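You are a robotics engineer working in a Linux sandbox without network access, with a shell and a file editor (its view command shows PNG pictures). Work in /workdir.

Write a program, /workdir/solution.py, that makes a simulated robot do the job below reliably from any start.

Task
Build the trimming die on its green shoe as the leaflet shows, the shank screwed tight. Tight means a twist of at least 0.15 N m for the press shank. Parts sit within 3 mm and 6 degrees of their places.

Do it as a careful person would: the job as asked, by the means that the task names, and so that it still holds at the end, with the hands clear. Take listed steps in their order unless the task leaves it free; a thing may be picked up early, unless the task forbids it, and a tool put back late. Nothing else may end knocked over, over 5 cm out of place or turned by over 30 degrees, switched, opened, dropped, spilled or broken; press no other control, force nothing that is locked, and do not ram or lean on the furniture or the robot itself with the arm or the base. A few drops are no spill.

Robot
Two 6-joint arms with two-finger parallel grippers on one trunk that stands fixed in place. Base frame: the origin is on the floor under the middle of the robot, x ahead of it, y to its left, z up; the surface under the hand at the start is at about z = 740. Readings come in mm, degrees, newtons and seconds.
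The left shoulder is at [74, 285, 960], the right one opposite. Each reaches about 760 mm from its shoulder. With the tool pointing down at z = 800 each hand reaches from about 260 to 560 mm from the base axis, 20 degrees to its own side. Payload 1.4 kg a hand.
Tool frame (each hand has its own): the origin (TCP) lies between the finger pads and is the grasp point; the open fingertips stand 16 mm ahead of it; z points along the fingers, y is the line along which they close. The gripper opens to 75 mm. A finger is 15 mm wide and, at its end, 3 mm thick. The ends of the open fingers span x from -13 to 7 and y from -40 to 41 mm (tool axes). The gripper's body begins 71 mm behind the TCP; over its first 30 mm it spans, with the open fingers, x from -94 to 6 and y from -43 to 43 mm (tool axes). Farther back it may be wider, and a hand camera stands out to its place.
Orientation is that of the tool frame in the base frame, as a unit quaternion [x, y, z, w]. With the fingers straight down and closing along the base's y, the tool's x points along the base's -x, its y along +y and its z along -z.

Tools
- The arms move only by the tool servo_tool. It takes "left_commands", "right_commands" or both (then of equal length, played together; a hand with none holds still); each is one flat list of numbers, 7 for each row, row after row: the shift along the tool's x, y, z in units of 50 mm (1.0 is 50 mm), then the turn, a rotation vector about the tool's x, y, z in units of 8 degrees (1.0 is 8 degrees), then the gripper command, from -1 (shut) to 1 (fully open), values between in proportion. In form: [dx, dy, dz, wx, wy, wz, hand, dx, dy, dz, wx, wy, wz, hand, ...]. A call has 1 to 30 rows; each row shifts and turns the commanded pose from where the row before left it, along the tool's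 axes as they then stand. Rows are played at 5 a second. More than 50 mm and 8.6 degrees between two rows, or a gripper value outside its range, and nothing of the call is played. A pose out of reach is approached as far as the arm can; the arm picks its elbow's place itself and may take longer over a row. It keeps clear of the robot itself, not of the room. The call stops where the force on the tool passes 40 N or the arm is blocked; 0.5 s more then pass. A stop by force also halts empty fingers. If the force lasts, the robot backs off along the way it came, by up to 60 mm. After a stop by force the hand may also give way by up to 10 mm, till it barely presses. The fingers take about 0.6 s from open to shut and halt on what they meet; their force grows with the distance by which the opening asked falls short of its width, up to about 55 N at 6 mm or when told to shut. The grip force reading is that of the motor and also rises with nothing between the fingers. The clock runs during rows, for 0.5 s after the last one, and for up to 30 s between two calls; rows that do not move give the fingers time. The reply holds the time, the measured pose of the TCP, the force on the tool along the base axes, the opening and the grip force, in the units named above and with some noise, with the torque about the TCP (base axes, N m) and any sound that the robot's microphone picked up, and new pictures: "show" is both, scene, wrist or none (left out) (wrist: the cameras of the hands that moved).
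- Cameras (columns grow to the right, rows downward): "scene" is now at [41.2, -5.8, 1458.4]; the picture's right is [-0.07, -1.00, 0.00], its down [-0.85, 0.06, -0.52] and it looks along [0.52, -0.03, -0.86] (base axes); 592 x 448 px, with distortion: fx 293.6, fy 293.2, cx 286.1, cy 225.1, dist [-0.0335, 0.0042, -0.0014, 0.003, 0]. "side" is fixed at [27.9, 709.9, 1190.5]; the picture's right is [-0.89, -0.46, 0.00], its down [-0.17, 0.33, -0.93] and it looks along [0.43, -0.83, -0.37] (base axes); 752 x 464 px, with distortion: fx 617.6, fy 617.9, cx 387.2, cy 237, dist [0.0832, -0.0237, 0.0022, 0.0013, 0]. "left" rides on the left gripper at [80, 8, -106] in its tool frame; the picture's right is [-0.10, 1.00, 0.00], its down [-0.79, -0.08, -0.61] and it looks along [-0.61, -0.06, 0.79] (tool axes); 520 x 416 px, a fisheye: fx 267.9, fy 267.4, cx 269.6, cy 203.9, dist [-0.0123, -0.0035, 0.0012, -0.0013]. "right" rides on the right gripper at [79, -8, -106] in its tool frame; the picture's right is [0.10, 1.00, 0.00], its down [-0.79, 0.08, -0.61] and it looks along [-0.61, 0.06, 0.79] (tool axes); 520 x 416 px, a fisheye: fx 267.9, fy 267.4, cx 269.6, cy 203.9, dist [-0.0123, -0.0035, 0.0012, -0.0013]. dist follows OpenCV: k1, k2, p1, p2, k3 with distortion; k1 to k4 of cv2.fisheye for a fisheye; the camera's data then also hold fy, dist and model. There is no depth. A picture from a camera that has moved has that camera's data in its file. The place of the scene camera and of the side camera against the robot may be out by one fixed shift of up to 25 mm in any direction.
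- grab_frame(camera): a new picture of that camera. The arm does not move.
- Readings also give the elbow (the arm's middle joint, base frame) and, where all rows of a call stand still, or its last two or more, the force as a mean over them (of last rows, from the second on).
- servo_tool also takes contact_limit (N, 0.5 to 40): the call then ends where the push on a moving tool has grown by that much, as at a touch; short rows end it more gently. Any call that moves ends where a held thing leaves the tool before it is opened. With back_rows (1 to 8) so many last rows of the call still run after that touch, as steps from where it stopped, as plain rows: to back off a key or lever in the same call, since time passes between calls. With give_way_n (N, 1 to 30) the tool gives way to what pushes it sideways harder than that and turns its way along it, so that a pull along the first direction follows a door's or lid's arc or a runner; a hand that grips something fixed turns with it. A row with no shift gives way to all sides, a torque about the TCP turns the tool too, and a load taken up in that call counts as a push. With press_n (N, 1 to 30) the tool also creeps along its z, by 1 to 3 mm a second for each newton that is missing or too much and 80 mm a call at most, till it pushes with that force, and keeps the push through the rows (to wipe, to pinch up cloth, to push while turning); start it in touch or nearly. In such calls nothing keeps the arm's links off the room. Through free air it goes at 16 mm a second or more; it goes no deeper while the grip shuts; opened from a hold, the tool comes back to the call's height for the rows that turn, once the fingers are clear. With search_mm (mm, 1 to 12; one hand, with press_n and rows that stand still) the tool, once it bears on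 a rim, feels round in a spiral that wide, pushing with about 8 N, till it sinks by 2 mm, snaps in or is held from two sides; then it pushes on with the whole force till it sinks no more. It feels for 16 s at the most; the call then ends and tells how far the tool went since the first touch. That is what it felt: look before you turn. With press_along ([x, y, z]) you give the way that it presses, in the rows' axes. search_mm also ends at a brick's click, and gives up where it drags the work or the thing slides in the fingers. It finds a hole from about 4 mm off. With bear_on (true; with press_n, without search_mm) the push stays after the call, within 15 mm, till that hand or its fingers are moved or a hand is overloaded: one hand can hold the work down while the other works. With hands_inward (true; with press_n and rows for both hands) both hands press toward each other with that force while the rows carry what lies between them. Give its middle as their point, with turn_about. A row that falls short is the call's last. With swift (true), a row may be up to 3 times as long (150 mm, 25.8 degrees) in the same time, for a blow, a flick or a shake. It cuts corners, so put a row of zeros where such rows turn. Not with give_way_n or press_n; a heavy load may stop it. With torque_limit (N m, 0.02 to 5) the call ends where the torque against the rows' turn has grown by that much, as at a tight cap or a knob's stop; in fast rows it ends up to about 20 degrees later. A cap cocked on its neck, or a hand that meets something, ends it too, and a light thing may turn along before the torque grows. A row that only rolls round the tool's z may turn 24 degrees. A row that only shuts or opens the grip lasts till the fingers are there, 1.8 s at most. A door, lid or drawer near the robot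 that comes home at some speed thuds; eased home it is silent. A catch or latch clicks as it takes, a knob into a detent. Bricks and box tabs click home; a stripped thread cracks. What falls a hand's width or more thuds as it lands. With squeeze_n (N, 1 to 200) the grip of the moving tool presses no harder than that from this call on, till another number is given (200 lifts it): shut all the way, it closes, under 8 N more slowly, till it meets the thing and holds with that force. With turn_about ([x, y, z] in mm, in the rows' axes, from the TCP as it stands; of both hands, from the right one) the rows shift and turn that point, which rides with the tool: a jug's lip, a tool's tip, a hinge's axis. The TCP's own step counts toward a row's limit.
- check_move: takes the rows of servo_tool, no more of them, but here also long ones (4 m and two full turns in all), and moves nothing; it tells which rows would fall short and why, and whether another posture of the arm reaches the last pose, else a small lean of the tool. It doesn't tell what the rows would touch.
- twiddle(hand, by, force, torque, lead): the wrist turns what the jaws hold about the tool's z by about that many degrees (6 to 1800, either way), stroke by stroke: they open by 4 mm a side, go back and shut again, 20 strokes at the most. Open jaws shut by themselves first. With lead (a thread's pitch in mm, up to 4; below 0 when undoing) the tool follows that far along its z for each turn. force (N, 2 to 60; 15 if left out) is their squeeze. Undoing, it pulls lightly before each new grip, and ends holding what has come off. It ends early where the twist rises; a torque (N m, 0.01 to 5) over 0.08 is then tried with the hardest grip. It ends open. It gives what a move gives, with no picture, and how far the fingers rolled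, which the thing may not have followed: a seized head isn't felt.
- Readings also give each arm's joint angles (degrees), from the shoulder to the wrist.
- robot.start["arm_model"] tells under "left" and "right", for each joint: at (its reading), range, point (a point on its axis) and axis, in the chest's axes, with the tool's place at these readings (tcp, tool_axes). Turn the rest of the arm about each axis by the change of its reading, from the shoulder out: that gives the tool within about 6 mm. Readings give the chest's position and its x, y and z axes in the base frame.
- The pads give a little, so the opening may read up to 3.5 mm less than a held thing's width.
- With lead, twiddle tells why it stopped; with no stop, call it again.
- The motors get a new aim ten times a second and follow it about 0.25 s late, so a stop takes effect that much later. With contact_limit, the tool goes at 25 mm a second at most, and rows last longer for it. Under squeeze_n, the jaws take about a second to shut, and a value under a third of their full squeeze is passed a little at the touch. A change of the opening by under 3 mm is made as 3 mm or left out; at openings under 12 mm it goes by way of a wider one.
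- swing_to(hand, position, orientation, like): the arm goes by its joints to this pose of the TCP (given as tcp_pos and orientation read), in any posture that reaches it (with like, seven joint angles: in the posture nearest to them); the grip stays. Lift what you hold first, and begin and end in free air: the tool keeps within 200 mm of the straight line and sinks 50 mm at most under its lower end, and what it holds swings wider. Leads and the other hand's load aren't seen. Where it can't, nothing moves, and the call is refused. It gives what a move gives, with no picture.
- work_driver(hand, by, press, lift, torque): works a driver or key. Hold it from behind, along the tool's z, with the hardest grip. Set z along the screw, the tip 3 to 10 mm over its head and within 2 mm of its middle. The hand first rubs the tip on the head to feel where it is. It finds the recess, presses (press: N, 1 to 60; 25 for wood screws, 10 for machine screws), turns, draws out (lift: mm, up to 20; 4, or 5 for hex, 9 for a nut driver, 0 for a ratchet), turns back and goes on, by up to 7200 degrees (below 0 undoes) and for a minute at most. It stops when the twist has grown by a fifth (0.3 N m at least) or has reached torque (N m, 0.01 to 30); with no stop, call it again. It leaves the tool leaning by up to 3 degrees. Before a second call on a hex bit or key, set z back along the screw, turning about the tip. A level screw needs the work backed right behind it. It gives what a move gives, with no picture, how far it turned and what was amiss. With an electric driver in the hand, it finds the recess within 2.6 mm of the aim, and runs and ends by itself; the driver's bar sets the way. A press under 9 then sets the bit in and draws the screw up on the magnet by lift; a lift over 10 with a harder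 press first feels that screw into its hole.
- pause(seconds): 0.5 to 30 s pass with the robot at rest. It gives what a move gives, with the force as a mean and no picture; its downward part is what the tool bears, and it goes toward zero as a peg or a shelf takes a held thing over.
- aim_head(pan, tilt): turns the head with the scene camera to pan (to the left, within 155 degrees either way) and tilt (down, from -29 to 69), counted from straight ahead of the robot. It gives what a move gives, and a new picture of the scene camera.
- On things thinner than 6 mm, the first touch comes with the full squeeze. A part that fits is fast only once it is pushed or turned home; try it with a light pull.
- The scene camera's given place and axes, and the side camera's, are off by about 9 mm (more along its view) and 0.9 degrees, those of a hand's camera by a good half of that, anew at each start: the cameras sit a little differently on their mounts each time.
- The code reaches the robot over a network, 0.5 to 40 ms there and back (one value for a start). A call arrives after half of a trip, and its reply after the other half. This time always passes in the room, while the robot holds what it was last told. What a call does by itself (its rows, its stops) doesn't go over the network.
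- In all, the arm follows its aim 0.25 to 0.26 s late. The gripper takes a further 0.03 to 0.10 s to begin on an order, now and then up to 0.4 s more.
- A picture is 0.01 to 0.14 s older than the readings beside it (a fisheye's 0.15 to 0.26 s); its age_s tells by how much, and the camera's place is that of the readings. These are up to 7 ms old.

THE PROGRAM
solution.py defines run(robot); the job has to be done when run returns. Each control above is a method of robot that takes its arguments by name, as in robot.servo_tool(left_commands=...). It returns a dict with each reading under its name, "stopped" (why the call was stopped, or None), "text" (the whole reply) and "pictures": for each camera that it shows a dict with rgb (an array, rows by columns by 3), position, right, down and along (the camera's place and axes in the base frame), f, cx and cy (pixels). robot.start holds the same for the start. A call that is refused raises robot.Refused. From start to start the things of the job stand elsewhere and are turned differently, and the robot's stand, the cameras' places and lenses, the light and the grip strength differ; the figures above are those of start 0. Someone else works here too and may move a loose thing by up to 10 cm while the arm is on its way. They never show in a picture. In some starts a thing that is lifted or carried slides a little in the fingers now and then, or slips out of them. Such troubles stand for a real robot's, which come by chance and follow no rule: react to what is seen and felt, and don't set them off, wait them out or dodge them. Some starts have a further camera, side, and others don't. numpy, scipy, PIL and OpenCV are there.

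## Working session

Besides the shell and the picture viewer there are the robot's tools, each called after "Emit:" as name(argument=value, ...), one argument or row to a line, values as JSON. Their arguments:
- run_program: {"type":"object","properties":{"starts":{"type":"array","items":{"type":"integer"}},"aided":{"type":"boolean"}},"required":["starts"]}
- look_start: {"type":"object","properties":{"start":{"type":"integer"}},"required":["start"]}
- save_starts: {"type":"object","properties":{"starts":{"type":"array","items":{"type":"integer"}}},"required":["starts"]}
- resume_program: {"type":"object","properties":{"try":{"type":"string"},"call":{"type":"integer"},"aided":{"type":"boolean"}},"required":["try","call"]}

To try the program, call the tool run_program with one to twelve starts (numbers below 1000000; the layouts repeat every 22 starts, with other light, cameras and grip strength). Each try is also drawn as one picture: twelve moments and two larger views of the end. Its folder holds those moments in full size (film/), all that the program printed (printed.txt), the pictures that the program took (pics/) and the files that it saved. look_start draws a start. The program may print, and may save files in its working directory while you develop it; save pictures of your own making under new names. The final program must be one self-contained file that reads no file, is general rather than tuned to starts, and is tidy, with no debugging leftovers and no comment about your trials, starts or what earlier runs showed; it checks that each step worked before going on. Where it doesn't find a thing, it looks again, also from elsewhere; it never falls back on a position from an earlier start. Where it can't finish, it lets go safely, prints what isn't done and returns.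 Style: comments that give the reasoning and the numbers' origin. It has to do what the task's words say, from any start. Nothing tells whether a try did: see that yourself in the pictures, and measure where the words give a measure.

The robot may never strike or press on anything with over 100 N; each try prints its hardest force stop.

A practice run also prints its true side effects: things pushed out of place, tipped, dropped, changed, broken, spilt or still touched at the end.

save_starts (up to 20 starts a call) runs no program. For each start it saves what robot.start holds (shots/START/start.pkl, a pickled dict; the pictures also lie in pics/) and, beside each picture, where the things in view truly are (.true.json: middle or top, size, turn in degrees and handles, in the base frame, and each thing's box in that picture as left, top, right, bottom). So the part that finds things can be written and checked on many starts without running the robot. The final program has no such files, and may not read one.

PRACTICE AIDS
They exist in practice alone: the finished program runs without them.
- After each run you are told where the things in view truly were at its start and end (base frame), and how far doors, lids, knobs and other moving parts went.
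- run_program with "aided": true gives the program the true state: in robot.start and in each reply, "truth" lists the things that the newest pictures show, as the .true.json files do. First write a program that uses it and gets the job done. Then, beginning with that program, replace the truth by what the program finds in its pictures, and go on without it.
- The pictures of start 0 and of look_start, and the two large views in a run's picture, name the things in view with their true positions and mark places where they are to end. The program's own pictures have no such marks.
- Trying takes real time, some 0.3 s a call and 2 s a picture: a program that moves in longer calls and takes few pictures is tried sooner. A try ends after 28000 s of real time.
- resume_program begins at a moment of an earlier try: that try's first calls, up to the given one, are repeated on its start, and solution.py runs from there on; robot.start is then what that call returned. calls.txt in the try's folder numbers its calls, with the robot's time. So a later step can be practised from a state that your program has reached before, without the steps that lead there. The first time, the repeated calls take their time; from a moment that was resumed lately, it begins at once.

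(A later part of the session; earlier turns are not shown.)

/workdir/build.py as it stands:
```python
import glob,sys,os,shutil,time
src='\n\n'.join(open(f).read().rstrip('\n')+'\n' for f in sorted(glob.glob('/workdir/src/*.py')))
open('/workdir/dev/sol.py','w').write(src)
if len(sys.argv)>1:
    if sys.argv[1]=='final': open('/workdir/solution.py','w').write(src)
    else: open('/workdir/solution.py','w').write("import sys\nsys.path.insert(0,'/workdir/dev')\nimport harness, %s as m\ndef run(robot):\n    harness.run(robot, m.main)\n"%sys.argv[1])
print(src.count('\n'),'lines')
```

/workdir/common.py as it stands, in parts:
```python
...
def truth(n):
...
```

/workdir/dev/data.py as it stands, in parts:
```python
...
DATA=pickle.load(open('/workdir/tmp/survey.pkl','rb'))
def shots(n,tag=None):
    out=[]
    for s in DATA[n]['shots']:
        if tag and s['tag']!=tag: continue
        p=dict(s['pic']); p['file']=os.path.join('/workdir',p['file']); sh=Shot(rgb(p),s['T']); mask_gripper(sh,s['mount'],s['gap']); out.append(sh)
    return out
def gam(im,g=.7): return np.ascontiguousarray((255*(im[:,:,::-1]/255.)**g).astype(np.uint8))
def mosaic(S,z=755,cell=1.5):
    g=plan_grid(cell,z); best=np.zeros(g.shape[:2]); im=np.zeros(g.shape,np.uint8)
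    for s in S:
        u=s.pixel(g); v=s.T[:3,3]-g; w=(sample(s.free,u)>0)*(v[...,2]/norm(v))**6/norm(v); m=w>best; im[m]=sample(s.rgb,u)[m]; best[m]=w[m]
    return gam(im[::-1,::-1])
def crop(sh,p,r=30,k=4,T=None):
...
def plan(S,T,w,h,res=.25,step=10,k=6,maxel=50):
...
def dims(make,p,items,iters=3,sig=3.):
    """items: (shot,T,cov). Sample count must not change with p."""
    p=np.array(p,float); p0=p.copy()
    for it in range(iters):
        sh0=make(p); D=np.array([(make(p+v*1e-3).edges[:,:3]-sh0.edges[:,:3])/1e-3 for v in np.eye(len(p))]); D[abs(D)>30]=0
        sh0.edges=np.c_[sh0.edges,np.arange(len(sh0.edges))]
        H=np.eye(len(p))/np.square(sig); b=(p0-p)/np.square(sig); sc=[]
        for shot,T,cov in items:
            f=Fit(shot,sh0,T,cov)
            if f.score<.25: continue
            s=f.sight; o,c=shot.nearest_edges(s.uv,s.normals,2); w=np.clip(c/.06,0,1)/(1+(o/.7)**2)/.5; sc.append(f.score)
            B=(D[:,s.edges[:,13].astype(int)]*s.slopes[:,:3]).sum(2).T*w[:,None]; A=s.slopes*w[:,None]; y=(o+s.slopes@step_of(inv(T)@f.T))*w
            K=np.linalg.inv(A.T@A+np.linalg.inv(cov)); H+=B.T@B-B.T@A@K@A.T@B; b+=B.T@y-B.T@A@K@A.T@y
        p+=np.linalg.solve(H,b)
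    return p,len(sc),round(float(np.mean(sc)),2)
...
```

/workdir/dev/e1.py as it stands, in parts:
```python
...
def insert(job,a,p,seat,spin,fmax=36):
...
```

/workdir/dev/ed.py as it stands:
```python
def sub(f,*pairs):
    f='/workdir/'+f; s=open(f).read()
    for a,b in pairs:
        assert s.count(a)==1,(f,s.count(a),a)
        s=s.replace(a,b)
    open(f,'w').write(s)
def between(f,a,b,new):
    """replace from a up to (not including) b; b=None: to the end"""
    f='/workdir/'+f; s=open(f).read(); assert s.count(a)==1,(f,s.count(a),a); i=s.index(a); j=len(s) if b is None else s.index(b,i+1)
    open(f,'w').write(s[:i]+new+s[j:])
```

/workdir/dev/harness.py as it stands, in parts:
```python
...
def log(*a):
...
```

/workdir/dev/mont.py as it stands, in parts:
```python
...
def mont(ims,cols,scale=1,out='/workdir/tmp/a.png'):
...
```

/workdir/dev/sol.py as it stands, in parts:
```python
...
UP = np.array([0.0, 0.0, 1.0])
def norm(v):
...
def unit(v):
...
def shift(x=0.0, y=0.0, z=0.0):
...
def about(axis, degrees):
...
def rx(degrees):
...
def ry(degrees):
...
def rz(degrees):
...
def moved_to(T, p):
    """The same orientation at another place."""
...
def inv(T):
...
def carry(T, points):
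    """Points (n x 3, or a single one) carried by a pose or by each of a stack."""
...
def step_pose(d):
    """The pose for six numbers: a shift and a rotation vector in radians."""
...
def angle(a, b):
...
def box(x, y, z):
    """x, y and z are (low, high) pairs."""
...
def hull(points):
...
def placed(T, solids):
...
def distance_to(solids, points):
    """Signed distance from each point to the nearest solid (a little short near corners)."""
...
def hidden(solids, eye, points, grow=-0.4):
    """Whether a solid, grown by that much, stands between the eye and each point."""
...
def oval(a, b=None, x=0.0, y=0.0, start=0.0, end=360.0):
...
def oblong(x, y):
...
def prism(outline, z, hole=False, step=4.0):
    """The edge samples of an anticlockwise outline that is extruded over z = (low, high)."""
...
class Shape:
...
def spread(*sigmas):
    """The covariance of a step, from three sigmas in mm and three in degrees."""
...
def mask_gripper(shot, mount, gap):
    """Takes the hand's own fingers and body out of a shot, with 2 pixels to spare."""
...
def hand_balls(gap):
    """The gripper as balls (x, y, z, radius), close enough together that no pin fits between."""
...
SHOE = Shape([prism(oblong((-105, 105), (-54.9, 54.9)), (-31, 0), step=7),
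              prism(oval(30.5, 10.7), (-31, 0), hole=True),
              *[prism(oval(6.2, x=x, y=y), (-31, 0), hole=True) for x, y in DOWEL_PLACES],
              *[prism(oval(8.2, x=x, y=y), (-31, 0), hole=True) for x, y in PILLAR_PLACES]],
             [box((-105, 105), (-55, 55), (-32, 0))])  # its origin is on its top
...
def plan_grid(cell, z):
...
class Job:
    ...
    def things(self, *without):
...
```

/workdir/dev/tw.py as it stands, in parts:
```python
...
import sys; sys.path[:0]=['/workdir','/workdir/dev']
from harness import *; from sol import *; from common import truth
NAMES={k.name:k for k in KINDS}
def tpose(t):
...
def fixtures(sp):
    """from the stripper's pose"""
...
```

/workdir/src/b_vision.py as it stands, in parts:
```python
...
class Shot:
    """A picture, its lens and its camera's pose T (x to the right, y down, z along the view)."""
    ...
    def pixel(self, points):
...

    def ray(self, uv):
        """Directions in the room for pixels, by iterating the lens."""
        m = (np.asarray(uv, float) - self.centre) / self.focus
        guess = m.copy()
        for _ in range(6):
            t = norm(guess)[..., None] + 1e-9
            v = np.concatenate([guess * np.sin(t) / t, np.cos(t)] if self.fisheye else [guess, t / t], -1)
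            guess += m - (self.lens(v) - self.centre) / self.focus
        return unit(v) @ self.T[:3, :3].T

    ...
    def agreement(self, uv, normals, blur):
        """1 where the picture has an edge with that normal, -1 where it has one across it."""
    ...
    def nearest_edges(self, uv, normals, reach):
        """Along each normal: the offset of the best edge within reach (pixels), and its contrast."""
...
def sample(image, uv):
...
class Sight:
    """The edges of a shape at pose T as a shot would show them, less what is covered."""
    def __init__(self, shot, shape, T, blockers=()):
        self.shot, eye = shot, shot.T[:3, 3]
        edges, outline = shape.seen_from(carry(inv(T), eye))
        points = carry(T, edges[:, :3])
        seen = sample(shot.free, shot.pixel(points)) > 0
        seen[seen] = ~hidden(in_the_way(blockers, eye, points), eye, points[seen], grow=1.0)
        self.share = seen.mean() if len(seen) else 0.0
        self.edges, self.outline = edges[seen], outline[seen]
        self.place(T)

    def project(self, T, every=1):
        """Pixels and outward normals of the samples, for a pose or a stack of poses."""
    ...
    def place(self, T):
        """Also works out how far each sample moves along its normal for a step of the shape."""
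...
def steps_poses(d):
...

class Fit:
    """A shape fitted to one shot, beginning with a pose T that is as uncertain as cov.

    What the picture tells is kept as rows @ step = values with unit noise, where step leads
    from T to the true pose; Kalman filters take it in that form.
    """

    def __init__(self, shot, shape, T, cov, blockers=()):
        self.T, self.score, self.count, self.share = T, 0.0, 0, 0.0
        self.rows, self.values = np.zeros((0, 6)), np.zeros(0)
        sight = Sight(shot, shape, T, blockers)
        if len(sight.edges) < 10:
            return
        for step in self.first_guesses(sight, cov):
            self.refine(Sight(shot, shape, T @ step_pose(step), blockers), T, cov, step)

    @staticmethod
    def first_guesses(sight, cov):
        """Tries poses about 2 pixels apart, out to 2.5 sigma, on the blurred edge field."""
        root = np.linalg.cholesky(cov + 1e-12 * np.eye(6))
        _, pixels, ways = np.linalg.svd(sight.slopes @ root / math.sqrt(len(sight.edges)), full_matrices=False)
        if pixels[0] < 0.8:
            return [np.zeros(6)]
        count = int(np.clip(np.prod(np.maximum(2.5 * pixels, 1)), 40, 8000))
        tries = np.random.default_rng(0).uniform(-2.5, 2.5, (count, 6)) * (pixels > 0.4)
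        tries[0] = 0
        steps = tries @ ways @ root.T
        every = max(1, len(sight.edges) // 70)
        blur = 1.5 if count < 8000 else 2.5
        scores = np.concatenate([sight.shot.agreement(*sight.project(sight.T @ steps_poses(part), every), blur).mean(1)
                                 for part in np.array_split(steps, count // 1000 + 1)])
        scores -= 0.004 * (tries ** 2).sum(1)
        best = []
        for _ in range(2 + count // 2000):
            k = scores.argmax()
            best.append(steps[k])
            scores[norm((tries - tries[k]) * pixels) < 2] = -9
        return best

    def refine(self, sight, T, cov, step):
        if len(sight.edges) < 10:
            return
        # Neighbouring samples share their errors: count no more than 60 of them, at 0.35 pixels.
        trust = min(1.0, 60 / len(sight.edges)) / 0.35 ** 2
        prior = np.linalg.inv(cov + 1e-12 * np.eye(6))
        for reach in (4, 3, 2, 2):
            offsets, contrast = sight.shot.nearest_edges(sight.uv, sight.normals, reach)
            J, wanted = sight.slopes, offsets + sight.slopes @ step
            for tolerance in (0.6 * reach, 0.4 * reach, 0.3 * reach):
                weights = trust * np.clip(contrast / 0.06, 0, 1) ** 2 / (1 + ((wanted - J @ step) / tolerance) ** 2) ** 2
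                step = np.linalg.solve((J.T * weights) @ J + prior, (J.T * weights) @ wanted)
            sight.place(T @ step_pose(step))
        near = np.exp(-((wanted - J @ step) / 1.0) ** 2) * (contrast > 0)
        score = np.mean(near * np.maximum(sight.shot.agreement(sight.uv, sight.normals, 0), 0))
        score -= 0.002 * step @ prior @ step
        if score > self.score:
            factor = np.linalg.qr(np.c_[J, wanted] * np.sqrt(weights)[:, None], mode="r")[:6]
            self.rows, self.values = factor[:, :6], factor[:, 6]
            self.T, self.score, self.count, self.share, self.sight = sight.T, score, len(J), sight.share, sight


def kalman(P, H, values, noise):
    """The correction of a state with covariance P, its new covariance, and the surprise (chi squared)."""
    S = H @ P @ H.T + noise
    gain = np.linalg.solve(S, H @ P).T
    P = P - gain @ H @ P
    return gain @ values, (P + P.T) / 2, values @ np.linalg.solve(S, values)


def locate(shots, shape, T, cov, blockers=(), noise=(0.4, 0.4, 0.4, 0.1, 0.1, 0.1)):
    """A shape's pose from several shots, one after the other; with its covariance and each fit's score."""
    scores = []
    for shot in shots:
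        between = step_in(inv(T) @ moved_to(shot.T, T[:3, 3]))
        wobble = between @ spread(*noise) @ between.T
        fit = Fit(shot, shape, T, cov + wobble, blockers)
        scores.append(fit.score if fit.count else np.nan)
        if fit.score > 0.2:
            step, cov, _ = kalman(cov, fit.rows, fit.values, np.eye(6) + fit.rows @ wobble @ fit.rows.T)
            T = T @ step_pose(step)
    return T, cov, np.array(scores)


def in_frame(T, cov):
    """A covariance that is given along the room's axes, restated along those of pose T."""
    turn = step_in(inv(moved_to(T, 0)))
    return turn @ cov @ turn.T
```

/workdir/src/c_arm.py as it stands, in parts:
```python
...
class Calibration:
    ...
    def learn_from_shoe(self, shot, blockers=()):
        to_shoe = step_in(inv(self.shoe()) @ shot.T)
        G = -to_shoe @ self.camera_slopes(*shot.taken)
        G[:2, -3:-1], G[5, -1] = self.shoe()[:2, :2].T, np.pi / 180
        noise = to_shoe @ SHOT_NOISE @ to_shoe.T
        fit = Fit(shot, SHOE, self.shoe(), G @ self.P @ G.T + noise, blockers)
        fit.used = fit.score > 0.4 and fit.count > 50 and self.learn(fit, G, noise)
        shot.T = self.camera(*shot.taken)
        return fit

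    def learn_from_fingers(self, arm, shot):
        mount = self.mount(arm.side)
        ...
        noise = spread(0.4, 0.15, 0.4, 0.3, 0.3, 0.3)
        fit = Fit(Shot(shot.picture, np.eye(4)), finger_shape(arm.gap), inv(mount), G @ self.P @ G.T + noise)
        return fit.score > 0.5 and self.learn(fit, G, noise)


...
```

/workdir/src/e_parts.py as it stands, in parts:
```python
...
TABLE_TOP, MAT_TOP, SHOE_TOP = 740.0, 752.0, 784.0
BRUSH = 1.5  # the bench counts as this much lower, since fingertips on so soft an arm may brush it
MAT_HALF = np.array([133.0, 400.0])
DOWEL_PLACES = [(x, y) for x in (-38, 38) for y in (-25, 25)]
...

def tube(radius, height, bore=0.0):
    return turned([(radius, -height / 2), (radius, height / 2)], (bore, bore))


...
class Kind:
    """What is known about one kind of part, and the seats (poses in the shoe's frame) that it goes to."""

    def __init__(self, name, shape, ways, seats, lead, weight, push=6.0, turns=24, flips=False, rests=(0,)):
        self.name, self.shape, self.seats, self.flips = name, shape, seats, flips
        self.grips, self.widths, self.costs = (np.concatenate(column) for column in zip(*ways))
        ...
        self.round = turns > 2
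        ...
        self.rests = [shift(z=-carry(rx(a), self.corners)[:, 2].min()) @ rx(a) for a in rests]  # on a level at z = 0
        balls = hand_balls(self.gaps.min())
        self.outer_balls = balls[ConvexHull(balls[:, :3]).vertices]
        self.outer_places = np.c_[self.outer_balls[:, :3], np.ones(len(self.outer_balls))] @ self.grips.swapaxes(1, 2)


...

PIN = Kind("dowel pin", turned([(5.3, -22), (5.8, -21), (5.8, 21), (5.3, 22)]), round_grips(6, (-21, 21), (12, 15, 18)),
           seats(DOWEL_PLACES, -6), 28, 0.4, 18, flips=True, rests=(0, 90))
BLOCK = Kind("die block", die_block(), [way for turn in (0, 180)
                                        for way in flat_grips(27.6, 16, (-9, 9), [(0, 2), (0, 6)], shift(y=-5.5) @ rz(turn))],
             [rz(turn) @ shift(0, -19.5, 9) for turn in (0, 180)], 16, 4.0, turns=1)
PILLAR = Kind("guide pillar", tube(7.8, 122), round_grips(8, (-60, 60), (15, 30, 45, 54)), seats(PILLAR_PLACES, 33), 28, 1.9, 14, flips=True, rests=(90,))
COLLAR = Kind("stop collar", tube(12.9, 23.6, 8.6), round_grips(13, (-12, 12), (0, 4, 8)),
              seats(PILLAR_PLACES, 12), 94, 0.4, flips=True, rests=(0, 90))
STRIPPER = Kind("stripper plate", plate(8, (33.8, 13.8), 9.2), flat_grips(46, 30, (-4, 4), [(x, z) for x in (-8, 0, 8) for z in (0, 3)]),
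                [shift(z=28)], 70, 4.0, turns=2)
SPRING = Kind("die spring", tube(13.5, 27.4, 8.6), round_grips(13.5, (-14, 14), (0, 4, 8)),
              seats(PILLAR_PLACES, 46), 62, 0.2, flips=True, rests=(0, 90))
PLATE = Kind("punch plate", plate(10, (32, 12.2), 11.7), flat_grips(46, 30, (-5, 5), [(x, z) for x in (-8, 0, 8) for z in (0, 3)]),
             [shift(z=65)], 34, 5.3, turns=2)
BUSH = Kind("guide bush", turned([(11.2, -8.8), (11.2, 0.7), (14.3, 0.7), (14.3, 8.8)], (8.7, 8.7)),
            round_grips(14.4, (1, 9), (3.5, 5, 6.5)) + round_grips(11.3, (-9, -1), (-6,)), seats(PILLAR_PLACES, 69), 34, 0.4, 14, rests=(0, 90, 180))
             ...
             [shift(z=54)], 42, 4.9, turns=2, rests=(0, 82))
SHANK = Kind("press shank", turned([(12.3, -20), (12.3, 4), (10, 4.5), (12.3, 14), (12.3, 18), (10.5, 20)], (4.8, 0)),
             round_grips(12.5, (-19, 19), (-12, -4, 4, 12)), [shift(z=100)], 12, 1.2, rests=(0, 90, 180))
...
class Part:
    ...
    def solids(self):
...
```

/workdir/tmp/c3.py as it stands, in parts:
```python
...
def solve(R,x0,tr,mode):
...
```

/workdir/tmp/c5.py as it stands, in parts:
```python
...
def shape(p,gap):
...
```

View /workdir/tmp/a.png

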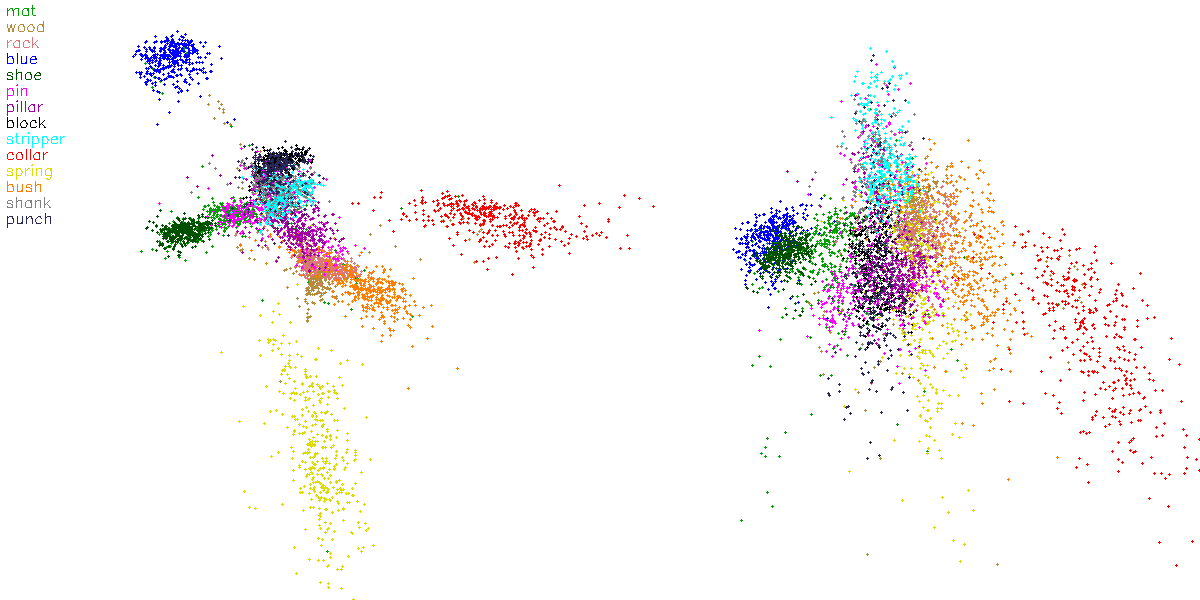

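```bash
cd /workdir && python3 - <<'E'
import sys; sys.path.insert(0,'dev')
from ed import *
between('src/b_vision.py','class Fit:','def kalman','''class Fit:
    """A shape fitted to the edges in some shots, beginning with a pose T that is as uncertain as cov.

    What the pictures tell is also kept as rows @ step = values with unit noise, where step leads
    from T to the true pose; a Kalman filter takes it in that form.
    """

    def __init__(self, shots, shape, T, cov, blockers=()):
        self.T, self.score, self.count = T, 0.0, 0
        self.rows, self.values = np.zeros((0, 6)), np.zeros(0)
        seen = lambda T: [s for s in (Sight(shot, shape, T, blockers) for shot in shots) if len(s.edges) >= 10]
        sights = seen(T)
        for step in self.first_guesses(sights, cov) if sights else ():
            self.refine(seen(T @ step_pose(step)), T, cov, step)

    @staticmethod
    def first_guesses(sights, cov):
        """Tries poses about 2 pixels apart, out to 2.5 sigma, on the blurred edge fields."""
        root, slopes = np.linalg.cholesky(cov + 1e-12 * np.eye(6)), np.vstack([s.slopes for s in sights])
        _, pixels, ways = np.linalg.svd(slopes @ root / math.sqrt(len(slopes)), full_matrices=False)
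        if pixels[0] < 0.8:
            return [np.zeros(6)]
        count = int(np.clip(np.prod(np.maximum(2.5 * pixels, 1)), 40, 6000))
        tries = np.random.default_rng(0).uniform(-2.5, 2.5, (count, 6)) * (pixels > 0.4)
        tries[0] = 0
        steps = tries @ ways @ root.T
        poses, blur = sights[0].T @ steps_poses(steps), 1.5 if count < 6000 else 2.5
        every = max(1, len(slopes) // (50 + 20 * len(sights)))
        scores = np.hstack([s.shot.agreement(*s.project(poses, every), blur) for s in sights]).mean(1)
        scores -= 0.004 * (tries ** 2).sum(1)
        best = []
        for _ in range(2 + count // 2000):
            k = scores.argmax()
            best.append(steps[k])
            scores[norm((tries - tries[k]) * pixels) < 2] = -9
        return best

    def refine(self, sights, T, cov, step):
        if not sights:
            return
        # Neighbouring samples share their errors: count no more than 60 a shot, at 0.35 pixels.
        trust = np.concatenate([np.full(len(s.edges), min(1.0, 60 / len(s.edges))) for s in sights]) / 0.35 ** 2
        prior = np.linalg.inv(cov + 1e-12 * np.eye(6))
        for reach in (4, 3, 2, 2):
            offsets, contrast = np.hstack([s.shot.nearest_edges(s.uv, s.normals, reach) for s in sights])
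            J = np.vstack([s.slopes for s in sights])
            wanted = offsets + J @ step
            for tolerance in (0.6 * reach, 0.4 * reach, 0.3 * reach):
                weights = trust * np.clip(contrast / 0.06, 0, 1) ** 2 / (1 + ((wanted - J @ step) / tolerance) ** 2) ** 2
                step = np.linalg.solve((J.T * weights) @ J + prior, (J.T * weights) @ wanted)
            for sight in sights:
                sight.place(T @ step_pose(step))
        near = np.exp(-(wanted - J @ step) ** 2) * (contrast > 0)
        score = np.mean(near * np.maximum(np.hstack([s.shot.agreement(s.uv, s.normals, 0) for s in sights]), 0))
        score -= 0.002 * step @ prior @ step
        if score > self.score:
            factor = np.linalg.qr(np.c_[J, wanted] * np.sqrt(weights)[:, None], mode="r")[:6]
            self.rows, self.values = factor[:, :6], factor[:, 6]
            self.T, self.score, self.count, self.sights = sights[0].T, score, len(J), sights


''')
between('src/b_vision.py','def locate(','def in_frame','')
sub('src/b_vision.py',('''        self.share = seen.mean() if len(seen) else 0.0
''',''))
sub('src/c_arm.py',('Fit(shot, SHOE','Fit([shot], SHOE'),('Fit(Shot(shot.picture, np.eye(4)),','Fit([Shot(shot.picture, np.eye(4))],'))
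sub('src/f_find.py',('Fit(shot, SHOE','Fit([shot], SHOE'))
sub('dev/data.py',('f=Fit(shot,sh0,T,cov)','f=Fit([shot],sh0,T,cov)'),('s=f.sight;','s=f.sights[0];'))
sub('dev/tw.py',('from common import truth','from common import truth\nimport sol'))
E
python3 build.py; cat > tmp/c2.py <<'E'
import sys; sys.path[:0]=['/workdir/dev']
from tw import *; from data import *
ims=[]
for n in (0,16,3,2):
    S=shots(n); tr=truth(n); M,fix=fixtures([tpose(t) for t in tr if t['name']=='stripper plate'][0])
    im=plan(S,M@shift(140,-150,741)@rz(-90),660,330,.8,50,1,60) if 0 else None
    g=carry(M,np.stack(np.meshgrid(np.arange(400,-60,-1.),np.arange(290,-480,-1.),[741.],indexing='ij'),-1).reshape(-1,3)).reshape(460,770,3); best=np.zeros(g.shape[:2]); im=np.zeros(g.shape,np.uint8)
    for s in S:
        u=s.pixel(g); v=s.T[:3,3]-g; w=(sample(s.free,u)>0)*(v[...,2]/norm(v))**6/norm(v); m=w>best; im[m]=sample(s.rgb,u)[m]; best[m]=w[m]
    im=gam(im); im[::50,::4]=(0,0,255); im[::4,40::50]=(0,0,255); ims.append(im)
mont(ims,2,1)
E
python3 tmp/c2.py
```

```text
1451 lines
```

View /workdir/tmp/a.png

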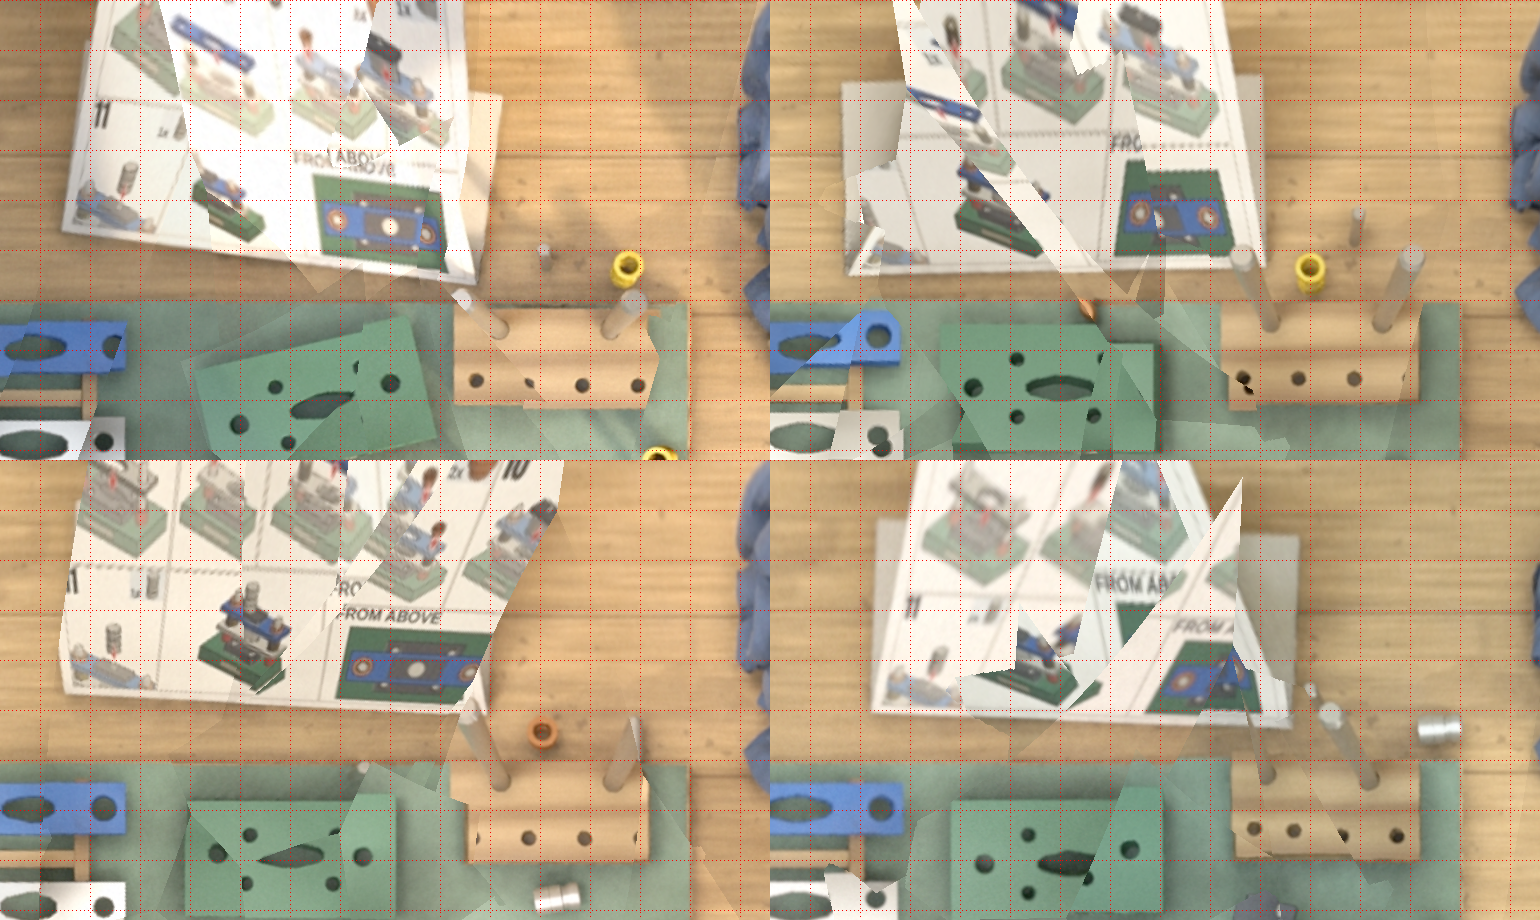

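```bash
cd /workdir && cat > tmp/c3.py <<'E'
import sys; sys.path[:0]=['/workdir/dev']
from tw import *; from data import *
def mat(p): return Shape([prism(oblong((-p[0],p[0]),(-p[1],p[1])),(-12,0),step=15.03)],[box((-135,135),(-400,400),(-12,0))])
def rack(p): return Shape([prism(oblong((-p[0],p[0]),(-p[1],p[1])),(0,p[2]),step=6.1),*[prism(oval(6.5,x=p[3],y=y*p[4]),(0,p[2]),hole=True) for y in(-1.5,-.5,.5,1.5)]],[box((-44,44),(-90,90),(0,29))])
def leaf(p):
    e=prism(oblong((0,p[1]),(-p[0],p[0])),(-1,0),step=12.1); R=ry(-p[2])[:3,:3]; e[:,:12]=(e[:,:12].reshape(-1,4,3)@R.T).reshape(-1,12)
    return Shape([e],[hull([(x,y,z) for y in(-208,208) for x,z in((3,0),(190,0),(190,220))])])
I={k:[] for k in 'mrl'}; ims=[]
for n in (0,16,3,2,7,11):
    S=shots(n); tr=truth(n); M,fix=fixtures([tpose(t) for t in tr if t['name']=='stripper plate'][0]); bl=placed(DATA[n]['shoe'],SHOE.solids)
    t0=time.time(); f=Fit(S[::2],mat((134,400)),M@shift(-38,0,752),spread(8,8,.1,.01,.01,1.5),bl); I['m']+=[(s,f.T,spread(.5,.5,.3,.01,.01,.1)) for s in S[::3]]
    V=near(S,carry(M,(45,-265,780)),6); r=Fit(V,rack((45,92,30,-22,46)),M@shift(48,-265,752),spread(6,6,.1,.01,.01,2)); I['r']+=[(s,r.T,spread(.5,.5,.3,.01,.01,.1)) for s in V]
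    l=Fit(S[::2],leaf((210,297,50)),M@shift(140,0,741),spread(15,15,.1,.01,3,4),bl); I['l']+=[(s,l.T,spread(.5,.5,.3,.01,1,.1)) for s in S[::3]]
    from ck import deg
    print(n,'%.2f %.2f %.2f'%(f.score,r.score,l.score),deg(inv(M)@f.T)[[0,1,5]],deg(inv(f.T)@r.T)[[0,1,5]],deg(inv(f.T)@l.T),'%.1fs'%(time.time()-t0))
    s=S[1]; im=gam(s.rgb)
    for sh,T in((mat((134,400)),f.T),(rack((45,92,30,-22,46)),r.T),(leaf((210,297,50)),l.T)):
        for u in Sight(s,sh,T).uv: cv2.circle(im,tuple(np.round(u).astype(int)),1,(255,0,255),-1)
    ims.append(im)
print(dims(mat,(134,400),I['m']),dims(rack,(45,92,30,-22,46),I['r']),dims(leaf,(210,297,50),I['l']))
mont(ims,3,.9)
E
python3 tmp/c3.py
```

```text
0 0.59 0.20 0.57 [-40.94   0.21  -0.01] [  78.64 -264.6    -1.35] [182.82  22.09 -10.62   0.   -10.18  -6.74] 1.1s
16 0.50 0.20 0.52 [-40.84  -0.32  -0.15] [  75.66 -265.09   -1.99] [170.36   5.16 -10.16   0.04 -10.89   1.15] 0.9s
3 0.62 0.21 0.51 [-40.98   0.26  -0.2 ] [  80.41 -267.99   -1.08] [197.35  17.65 -10.74   0.02  -8.7   -2.51] 1.0s
2 0.54 0.22 0.36 [-39.9   -0.06   0.11] [  76.42 -263.85    0.27] [180.31 -19.38 -10.17   0.01  -3.18  -2.21] 0.9s
7 0.55 0.29 0.37 [-40.75  -0.25   0.09] [  80.24 -262.35    0.02] [188.65  21.41 -10.38   0.    -4.29  -3.99] 1.2s
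11 0.59 0.25 0.48 [-40.69  -1.18  -0.12] [  80.37 -265.84    0.06] [188.89  18.18 -10.18   0.02 -10.59   5.33] 1.2s
(array([134.08, 399.83]), 72, 0.62) (array([ 44.85,  92.56,  29.55, -22.34,  46.5 ]), 26, 0.33) (array([210.69, 296.89,  51.47]), 68, 0.71)
```

View /workdir/tmp/a.png

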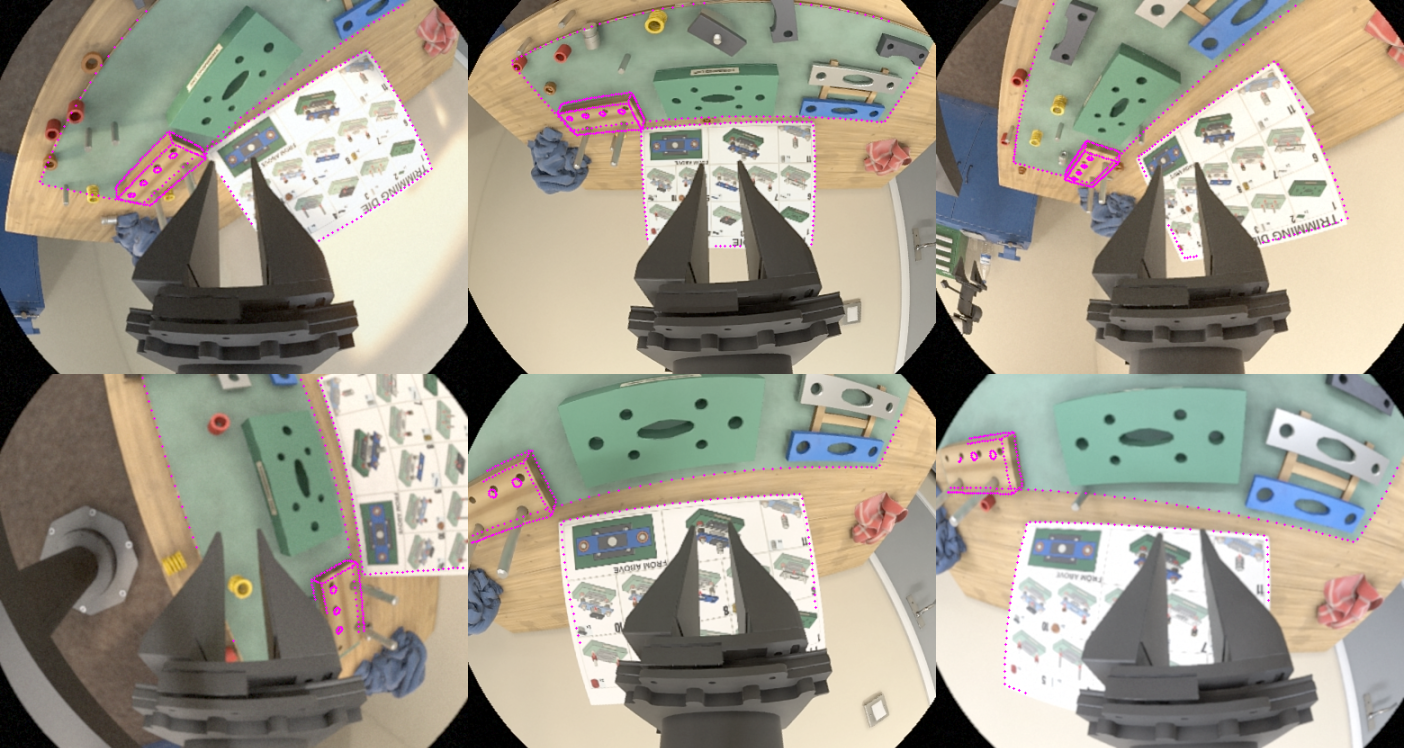

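```bash
cd /workdir && cat > tmp/c4.py <<'E'
import sys; sys.path[:0]=['/workdir/dev']
from tw import *; from data import *
ims=[]
for n in (7,):
    S=shots(n); tr=truth(n); M,fix=fixtures([tpose(t) for t in tr if t['name']=='stripper plate'][0]); mat=M@shift(-40.8,0,752)
    ims+=[plan(S,mat@shift(80,-265,z)@rz(-90),220,130,.4,10,3) for z in (24,30)]
    ims+=[plan(S,mat@shift(41,260,8)@rz(-90),220,170,.4,10,3)]
    V=[s for s in near(S,carry(mat,(80,-265,20)),12,70)]; s=max(V,key=lambda s:angle(s.T[:3,3]-carry(mat,(80,-265,20)),UP)); ims.append(crop(s,carry(mat,(80,-265,20)),70,3)[0])
mont(ims,2,1)
for n in range(22):
    tr=truth(n); M,fix=fixtures([tpose(t) for t in tr if t['name']=='stripper plate'][0]); mat=M@shift(-40.8,0,752)
    print([carry(inv(mat),t['centre']).round().astype(int).tolist() for t in tr if 'pillar' in t['name']],end=' ')
E
python3 tmp/c4.py
```

```text
[[107, -215, 67], [107, -315, 67]] [[107, -215, 67], [108, -315, 67]] [[110, -214, 67], [111, -314, 67]] [[107, -215, 67], [107, -315, 67]] [[107, -215, 67], [107, -315, 67]] [[107, -215, 67], [107, -315, 67]] [[107, -215, 67], [107, -315, 67]] [[107, -215, 67], [107, -315, 67]] [[107, -215, 67], [107, -315, 67]] [[107, -215, 67], [107, -315, 67]] [[107, -215, 67], [107, -315, 67]] [[107, -215, 67], [107, -315, 67]] [[107, -215, 67], [107, -315, 67]] [[107, -215, 67], [107, -315, 67]] [[104, -215, 67], [103, -315, 67]] [[107, -215, 67], [107, -315, 67]] [[107, -215, 67], [107, -315, 67]] [[107, -215, 67], [107, -315, 67]] [[109, -215, 67], [109, -315, 67]] [[107, -215, 67], [107, -315, 67]] [[107, -215, 67], [107, -315, 67]] [[107, -215, 67], [107, -315, 67]] 
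```

View /workdir/tmp/a.png

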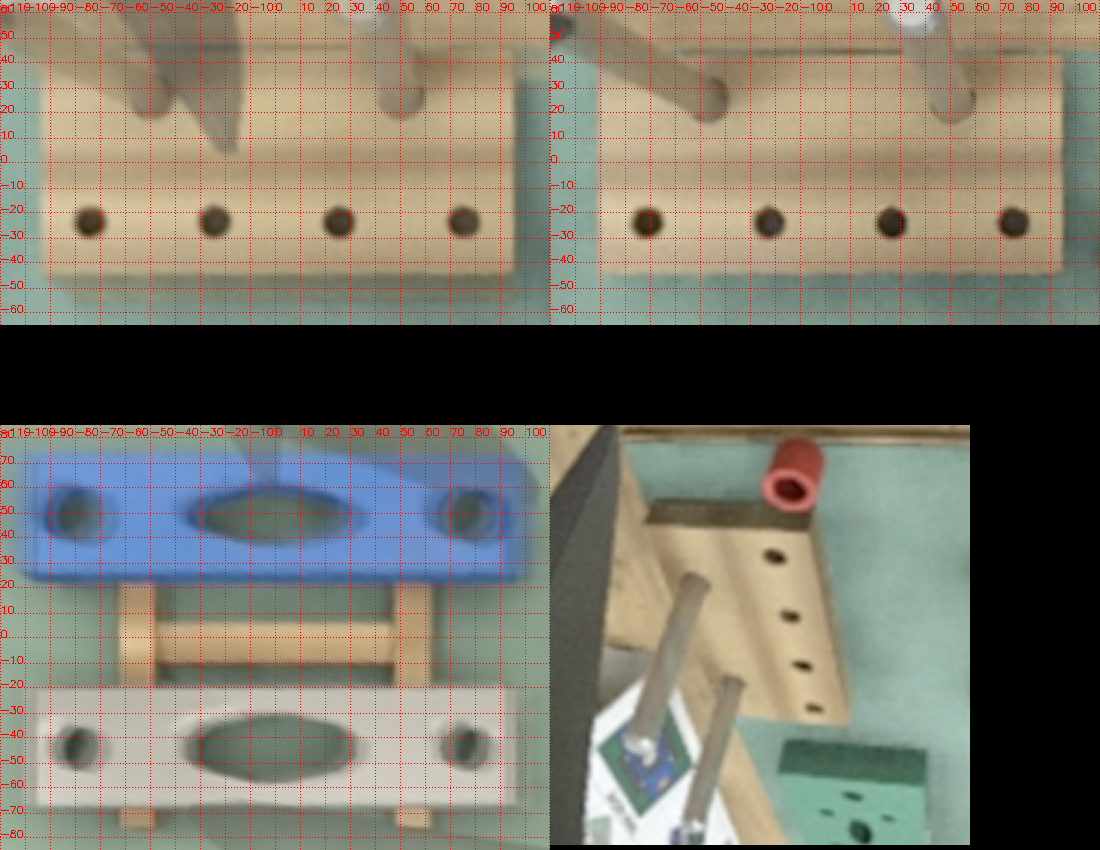

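```bash
cd /workdir && cat > src/f_find.py <<'E'
# ---------------------------------------------------------------------------
# Finding things. Many shots vote on the colour at each spot above the bench; patches of a
# thing's colour and outline are candidates, and a fit of its edges confirms and places them.
# ---------------------------------------------------------------------------

CELL = 3.0
PLAN = np.stack(np.meshgrid(np.arange(165, 840, CELL), np.arange(-660, 661, CELL), [0.0], indexing="ij"), -1)[:, :, 0]
# (log red/green, log blue/green), less the mat's in the same camera, which cancels its colour cast.
COLOURS = {"green": (-0.03, 0), "wood": (0.36, -0.18), "grey": (0.21, 0.15), "blue": (-0.19, 0.63),
           "red": (0.95, 0), "yellow": (0.38, -0.75), "orange": (0.6, -0.27)}


def chroma(rgb):
    light = np.log(cv2.GaussianBlur(rgb, (0, 0), 0.7).astype(np.float32) + 10)
    return light[..., ::2] - light[..., 1:2]


def view_worth(shot, points, blockers=()):
    """How well a shot shows points: by nearness and steepness, and 0 where they are out of its sight."""
    to_eye = shot.T[:3, 3] - points
    worth = np.maximum(unit(to_eye)[:, 2] - 0.25, 0) * (300 / norm(to_eye)) ** 3
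    at = np.nonzero(worth > 0.015)[0]
    at = at[shot.shows(points[at])]
    seen = np.zeros(len(points))
    seen[at] = worth[at] * ~hidden(blockers, shot.T[:3, 3], points[at], grow=-3)
    return seen


def best_views(shots, point, blockers=(), count=5):
    worth = np.array([view_worth(shot, point[None], blockers)[0] for shot in shots])
    return [shots[k] for k in np.argsort(-worth)[:count] if worth[k] > 0]


def patches(values, solids, heights, yaws, count, allowed=True, rim=8.0):
    """Where in the plan the outline of some solids stands out most against a rim around it, as (contrast, pose)."""
    reach = -solids[..., 3].min() * 1.42 + rim
    span = CELL * np.arange(-(reach // CELL), reach // CELL + 1)
    grid = np.stack(np.meshgrid(span, span, heights, indexing="ij"), -1)
    contrasts = []
    for yaw in yaws:
        apart = distance_to(placed(rz(yaw), solids), grid).min(-1)
        inside, around = np.clip(0.5 - apart / CELL, 0, 1), (apart > 2) & (apart < 2 + rim)
        contrasts.append(cv2.filter2D(values, -1, inside / inside.sum() - around / around.sum()))
    best, turn, found = np.where(allowed, np.max(contrasts, 0), -1), np.argmax(contrasts, 0), []
    for _ in range(count):
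        at = np.unravel_index(best.argmax(), best.shape)
        found.append((best[at], shift(*PLAN[at]) @ rz(yaws[turn[at]])))
        best[norm(PLAN - PLAN[at]) < 4 + 0.4 * reach] = -1
    return found


def find_green(shot, shape, level, yaws, rim):
    """The shoe and the mat are the greenest patches of their size in the head camera's picture."""
    green = sample(chroma(shot.rgb), shot.pixel(PLAN + level * UP)) @ (-0.67, -0.33)
    _, T = patches(np.minimum(green, 0.45), shape.solids, [-1], yaws, 1, rim=rim)[0]
    return shift(z=level) @ T


def ground(mat, points):
    return np.where((abs(carry(inv(mat), points)[..., :2]) < MAT_HALF).all(-1), MAT_TOP, TABLE_TOP)


def settle(kind, T, mat):
    """Lets a part down onto the bench; astride the mat's edge it tips for as long as its middle sinks."""
    across = abs(MAT_HALF - abs(carry(inv(mat), T[:3, 3])[:2])).argmin()
    poses = moved_to(mat @ about(1 - across, np.arange(-44, 45, 2.0)) @ inv(mat) @ T, T[:3, 3])
    points = carry(poses, kind.points)
    lift, k = (ground(mat, points) - points[..., 2]).max(1), len(poses) // 2
    for step in (-1, 1):
        while 0 < k < len(poses) - 1 and lift[k + step] < lift[k] - 0.02:
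            k += step
    return shift(z=lift[k]) @ poses[k]


class Survey:
    """What some shots show of the bench."""

    def __init__(self, shots, mat, greens, blockers):
        self.shots, self.mat, self.blockers, self.shares = shots, mat, blockers, {}
        self.ground = PLAN + ground(mat, PLAN)[..., None] * UP
        self.labels = []
        for shot in shots:
            colour = chroma(shot.rgb) - greens[shot.taken[0]]
            self.labels.append(np.argmin([((colour - np.float32(c)) ** 2).sum(-1) for c in COLOURS.values()], 0).astype(np.uint8))

    def share(self, colour, height):
        """For each spot of the plan, the share of the shots that show that colour so high above the bench."""
        height = 6 * round(height / 6)
        if height not in self.shares:
            points = self.ground.reshape(-1, 3) + height * UP
            votes = np.zeros((len(COLOURS), len(points)), np.float32)
            for shot, labels in zip(self.shots, self.labels):
                worth = view_worth(shot, points, self.blockers)
                at = np.nonzero(worth)[0]
                u, v = np.round(shot.pixel(points[at])).astype(int).T
                votes[labels[v, u], at] += worth[at]
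            self.shares[height] = (votes / (votes.sum(0) + 0.03)).reshape(-1, *PLAN.shape[:2])
        return self.shares[height][list(COLOURS).index(colour)]

    def fixture(self, shape, colour, height, yaws, allowed, cov):
        """The best fit of a thing that stands on the bench and has its origin there."""
        _, T = patches(self.share(colour, height), shape.solids, [height - 2], yaws, 1, allowed, 14)[0]
        T = shift(z=ground(self.mat, T[:3, 3])) @ T
        return Fit(best_views(self.shots, T[:3, 3] + height * UP, count=8), shape, T, cov, self.blockers)

    def candidates(self, kind, count, others, allowed):
        """Parts of a kind that the shots may show, the likeliest first."""
        found, blockers = [], np.concatenate([self.blockers, others])
        for rest in kind.stands:
            lying = abs(rest[2, 2]) < 0.5
            height = rest[2, 3] + (5 if lying else carry(rest, kind.corners)[:, 2].max() - rest[2, 3])
            free = allowed & (distance_to(blockers, self.ground + max(height - 3, 4) * UP) > 3)
            yaws = np.arange(0, 180, 10 if lying or not kind.round else 180)
            for contrast, T in patches(self.share(kind.colour, height), placed(rest, kind.shape.solids),
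                                       np.arange(3, height, 6), yaws, count + 3, free):
                if contrast > 0.12:
                    ends = (0, 180) if len(yaws) > 1 and not kind.flips and (lying or len(kind.spins) == 1) else (0,)
                    fits = [self.confirm(kind, T @ rz(end) @ rest, blockers) for end in ends]
                    found.append(max(fits, key=lambda fit: fit.score))
                    found[-1].contrast = contrast
        return sorted(found, key=lambda fit: -fit.score - 0.4 * fit.contrast)

    def confirm(self, kind, T, blockers):
        rested = settle(kind, T, self.mat)
        T = shift(z=T[2, 3] + carry(rx(0), -carry(T, kind.corners).min(0))[2] * 0) @ T if False else rested
        astride = np.ptp(ground(self.mat, carry(T, kind.corners * 1.2))) > 0
        tilt = 7 if astride else 0.7
        cov = in_frame(T, spread(3, 3, 2 if astride else 0.7, tilt, tilt, 6))
        return Fit(best_views(self.shots, T[:3, 3], blockers), kind.shape, T, cov, blockers)
E
python3 - <<'E'
import sys; sys.path.insert(0,'/workdir/dev')
from ed import *
sub('src/f_find.py',("""        rested = settle(kind, T, self.mat)
        T = shift(z=T[2, 3] + carry(rx(0), -carry(T, kind.corners).min(0))[2] * 0) @ T if False else rested
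""","""        propped = carry(T, kind.corners)[:, 2].min()  # by the rack or the battens
        T = shift(z=propped) @ settle(kind, T, self.mat)
"""))
sub('src/b_vision.py',('''    def ray(self, uv):''','''    def shows(self, points):
        u, v = np.clip(np.round(self.pixel(points)), 0, np.array(self.free.shape[::-1]) - 1).astype(int).T
        return self.free[v, u] > 0

    def ray(self, uv):'''),('seen = sample(shot.free, shot.pixel(points)) > 0','seen = shot.shows(points)'))
sub('src/e_parts.py',('''

def tube(''','''
MAT = Shape([prism(oblong(*np.outer(MAT_HALF, (-1, 1))), (-12, 0), step=15)], [box(*np.outer(MAT_HALF, (-1, 1)), (-12, 0))])
RACK = Shape([prism(oblong((-46, 46), (-95, 95)), (0, 28), step=6),
              *[prism(oval(6.3, x=-25, y=y), (0, 28), hole=True) for y in (-75, -25, 25, 75)]],
             [box((-47, 47), (-95, 95), (0, 28))])
BARS = [((-76, 76), (-62, -48)), ((-76, 76), (48, 62)), ((-8, 8), (-48, 48))]
BATTENS = Shape([prism(oblong(*bar), (0, 8)) for bar in BARS], [box(*bar, (0, 8)) for bar in BARS])


def leaflet():
    """An A3 sheet that leans back at 62 degrees; its origin is the middle of its foot."""
    edges = prism(oblong((0, 297), (-210, 210)), (-1, 0), step=12)
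    edges[:, :12] = carry(ry(-62), edges[:, :12].reshape(-1, 3)).reshape(-1, 12)
    return Shape([edges], [hull([(x, y, z) for y in (-210, 210) for x, z in ((1, 0), (190, 0), (141, 262))])])


LEAFLET = leaflet()


def tube('''),('[133.0, 400.0]','[134.0, 400.0]'),
('def __init__(self, name, shape, ways, seats, lead, weight, push=6.0, turns=24, flips=False, rests=(0,)):\n        self.name, self.shape, self.seats, self.flips = name, shape, seats, flips',
 'def __init__(self, name, colour, shape, ways, seats, lead, weight, push=6.0, turns=24, flips=False, rests=(0,), propped=0):\n        self.name, self.colour, self.shape, self.seats, self.flips = name, colour, shape, seats, flips'),
('        balls = hand_balls(self.gaps.min())\n','        self.stands = self.rests + ([shift(z=propped - self.corners[:, 2].min())] if propped else [])\n        balls = hand_balls(self.gaps.min())\n'),
*[('Kind("%s", '%n,'Kind("%s", "%s", '%(n,c)) for n,c in (("dowel pin","grey"),("die block","grey"),("guide pillar","grey"),("stop collar","red"),("stripper plate","grey"),("die spring","yellow"),("punch plate","blue"),("guide bush","orange"),("punch","grey"),("press shank","grey"))],
('flips=True, rests=(90,))','flips=True, rests=(90,), propped=6)'),('70, 4.0, turns=2)','70, 4.0, turns=2, propped=8)'),('34, 5.3, turns=2)','34, 5.3, turns=2, propped=8)'))
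sub('dev/data.py',("mask_gripper(sh,s['mount'],s['gap']);","mask_gripper(sh,s['mount'],s['gap']); sh.taken=(1 if s['mount'][1,3]>0 else -1,);"),("g=plan_grid(cell,z);","g=np.stack(np.meshgrid(np.arange(150,830,cell),np.arange(-620,620,cell),[z],indexing='ij'),-1)[:,:,0];"))
E
python3 build.py; python3 - <<'E'
import sys; sys.path[:0]=['/workdir/dev']
from data import *
import collections
print([np.round(s['mount'][1,3]) for s in DATA[0]['shots'][::9]], DATA[0]['shots'][0]['pic']['file'])
print([DATA[n]['shots'][0]['mount'][1,3].round() for n in range(22)],[DATA[n]['shots'][-1]['mount'][1,3].round() for n in range(22)])
E
```

```text
1576 lines
[np.float64(12.0), np.float64(12.0), np.float64(-10.0), np.float64(-10.0)] runs/010_start0/pics/008_left.png
[np.float64(12.0), np.float64(12.0), np.float64(9.0), np.float64(9.0), np.float64(6.0), np.float64(0.0), np.float64(11.0), np.float64(7.0), np.float64(13.0), np.float64(8.0), np.float64(8.0), np.float64(6.0), np.float64(10.0), np.float64(4.0), np.float64(8.0), np.float64(7.0), np.float64(3.0), np.float64(12.0), np.float64(13.0), np.float64(7.0), np.float64(5.0), np.float64(7.0)] [np.float64(-10.0), np.float64(-13.0), np.float64(-10.0), np.float64(-7.0), np.float64(-11.0), np.float64(-9.0), np.float64(-7.0), np.float64(-11.0), np.float64(-4.0), np.float64(-11.0), np.float64(-7.0), np.float64(-6.0), np.float64(-6.0), np.float64(-7.0), np.float64(-8.0), np.float64(-6.0), np.float64(-16.0), np.float64(-7.0), np.float64(-7.0), np.float64(-9.0), np.float64(-12.0), np.float64(-10.0)]
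```

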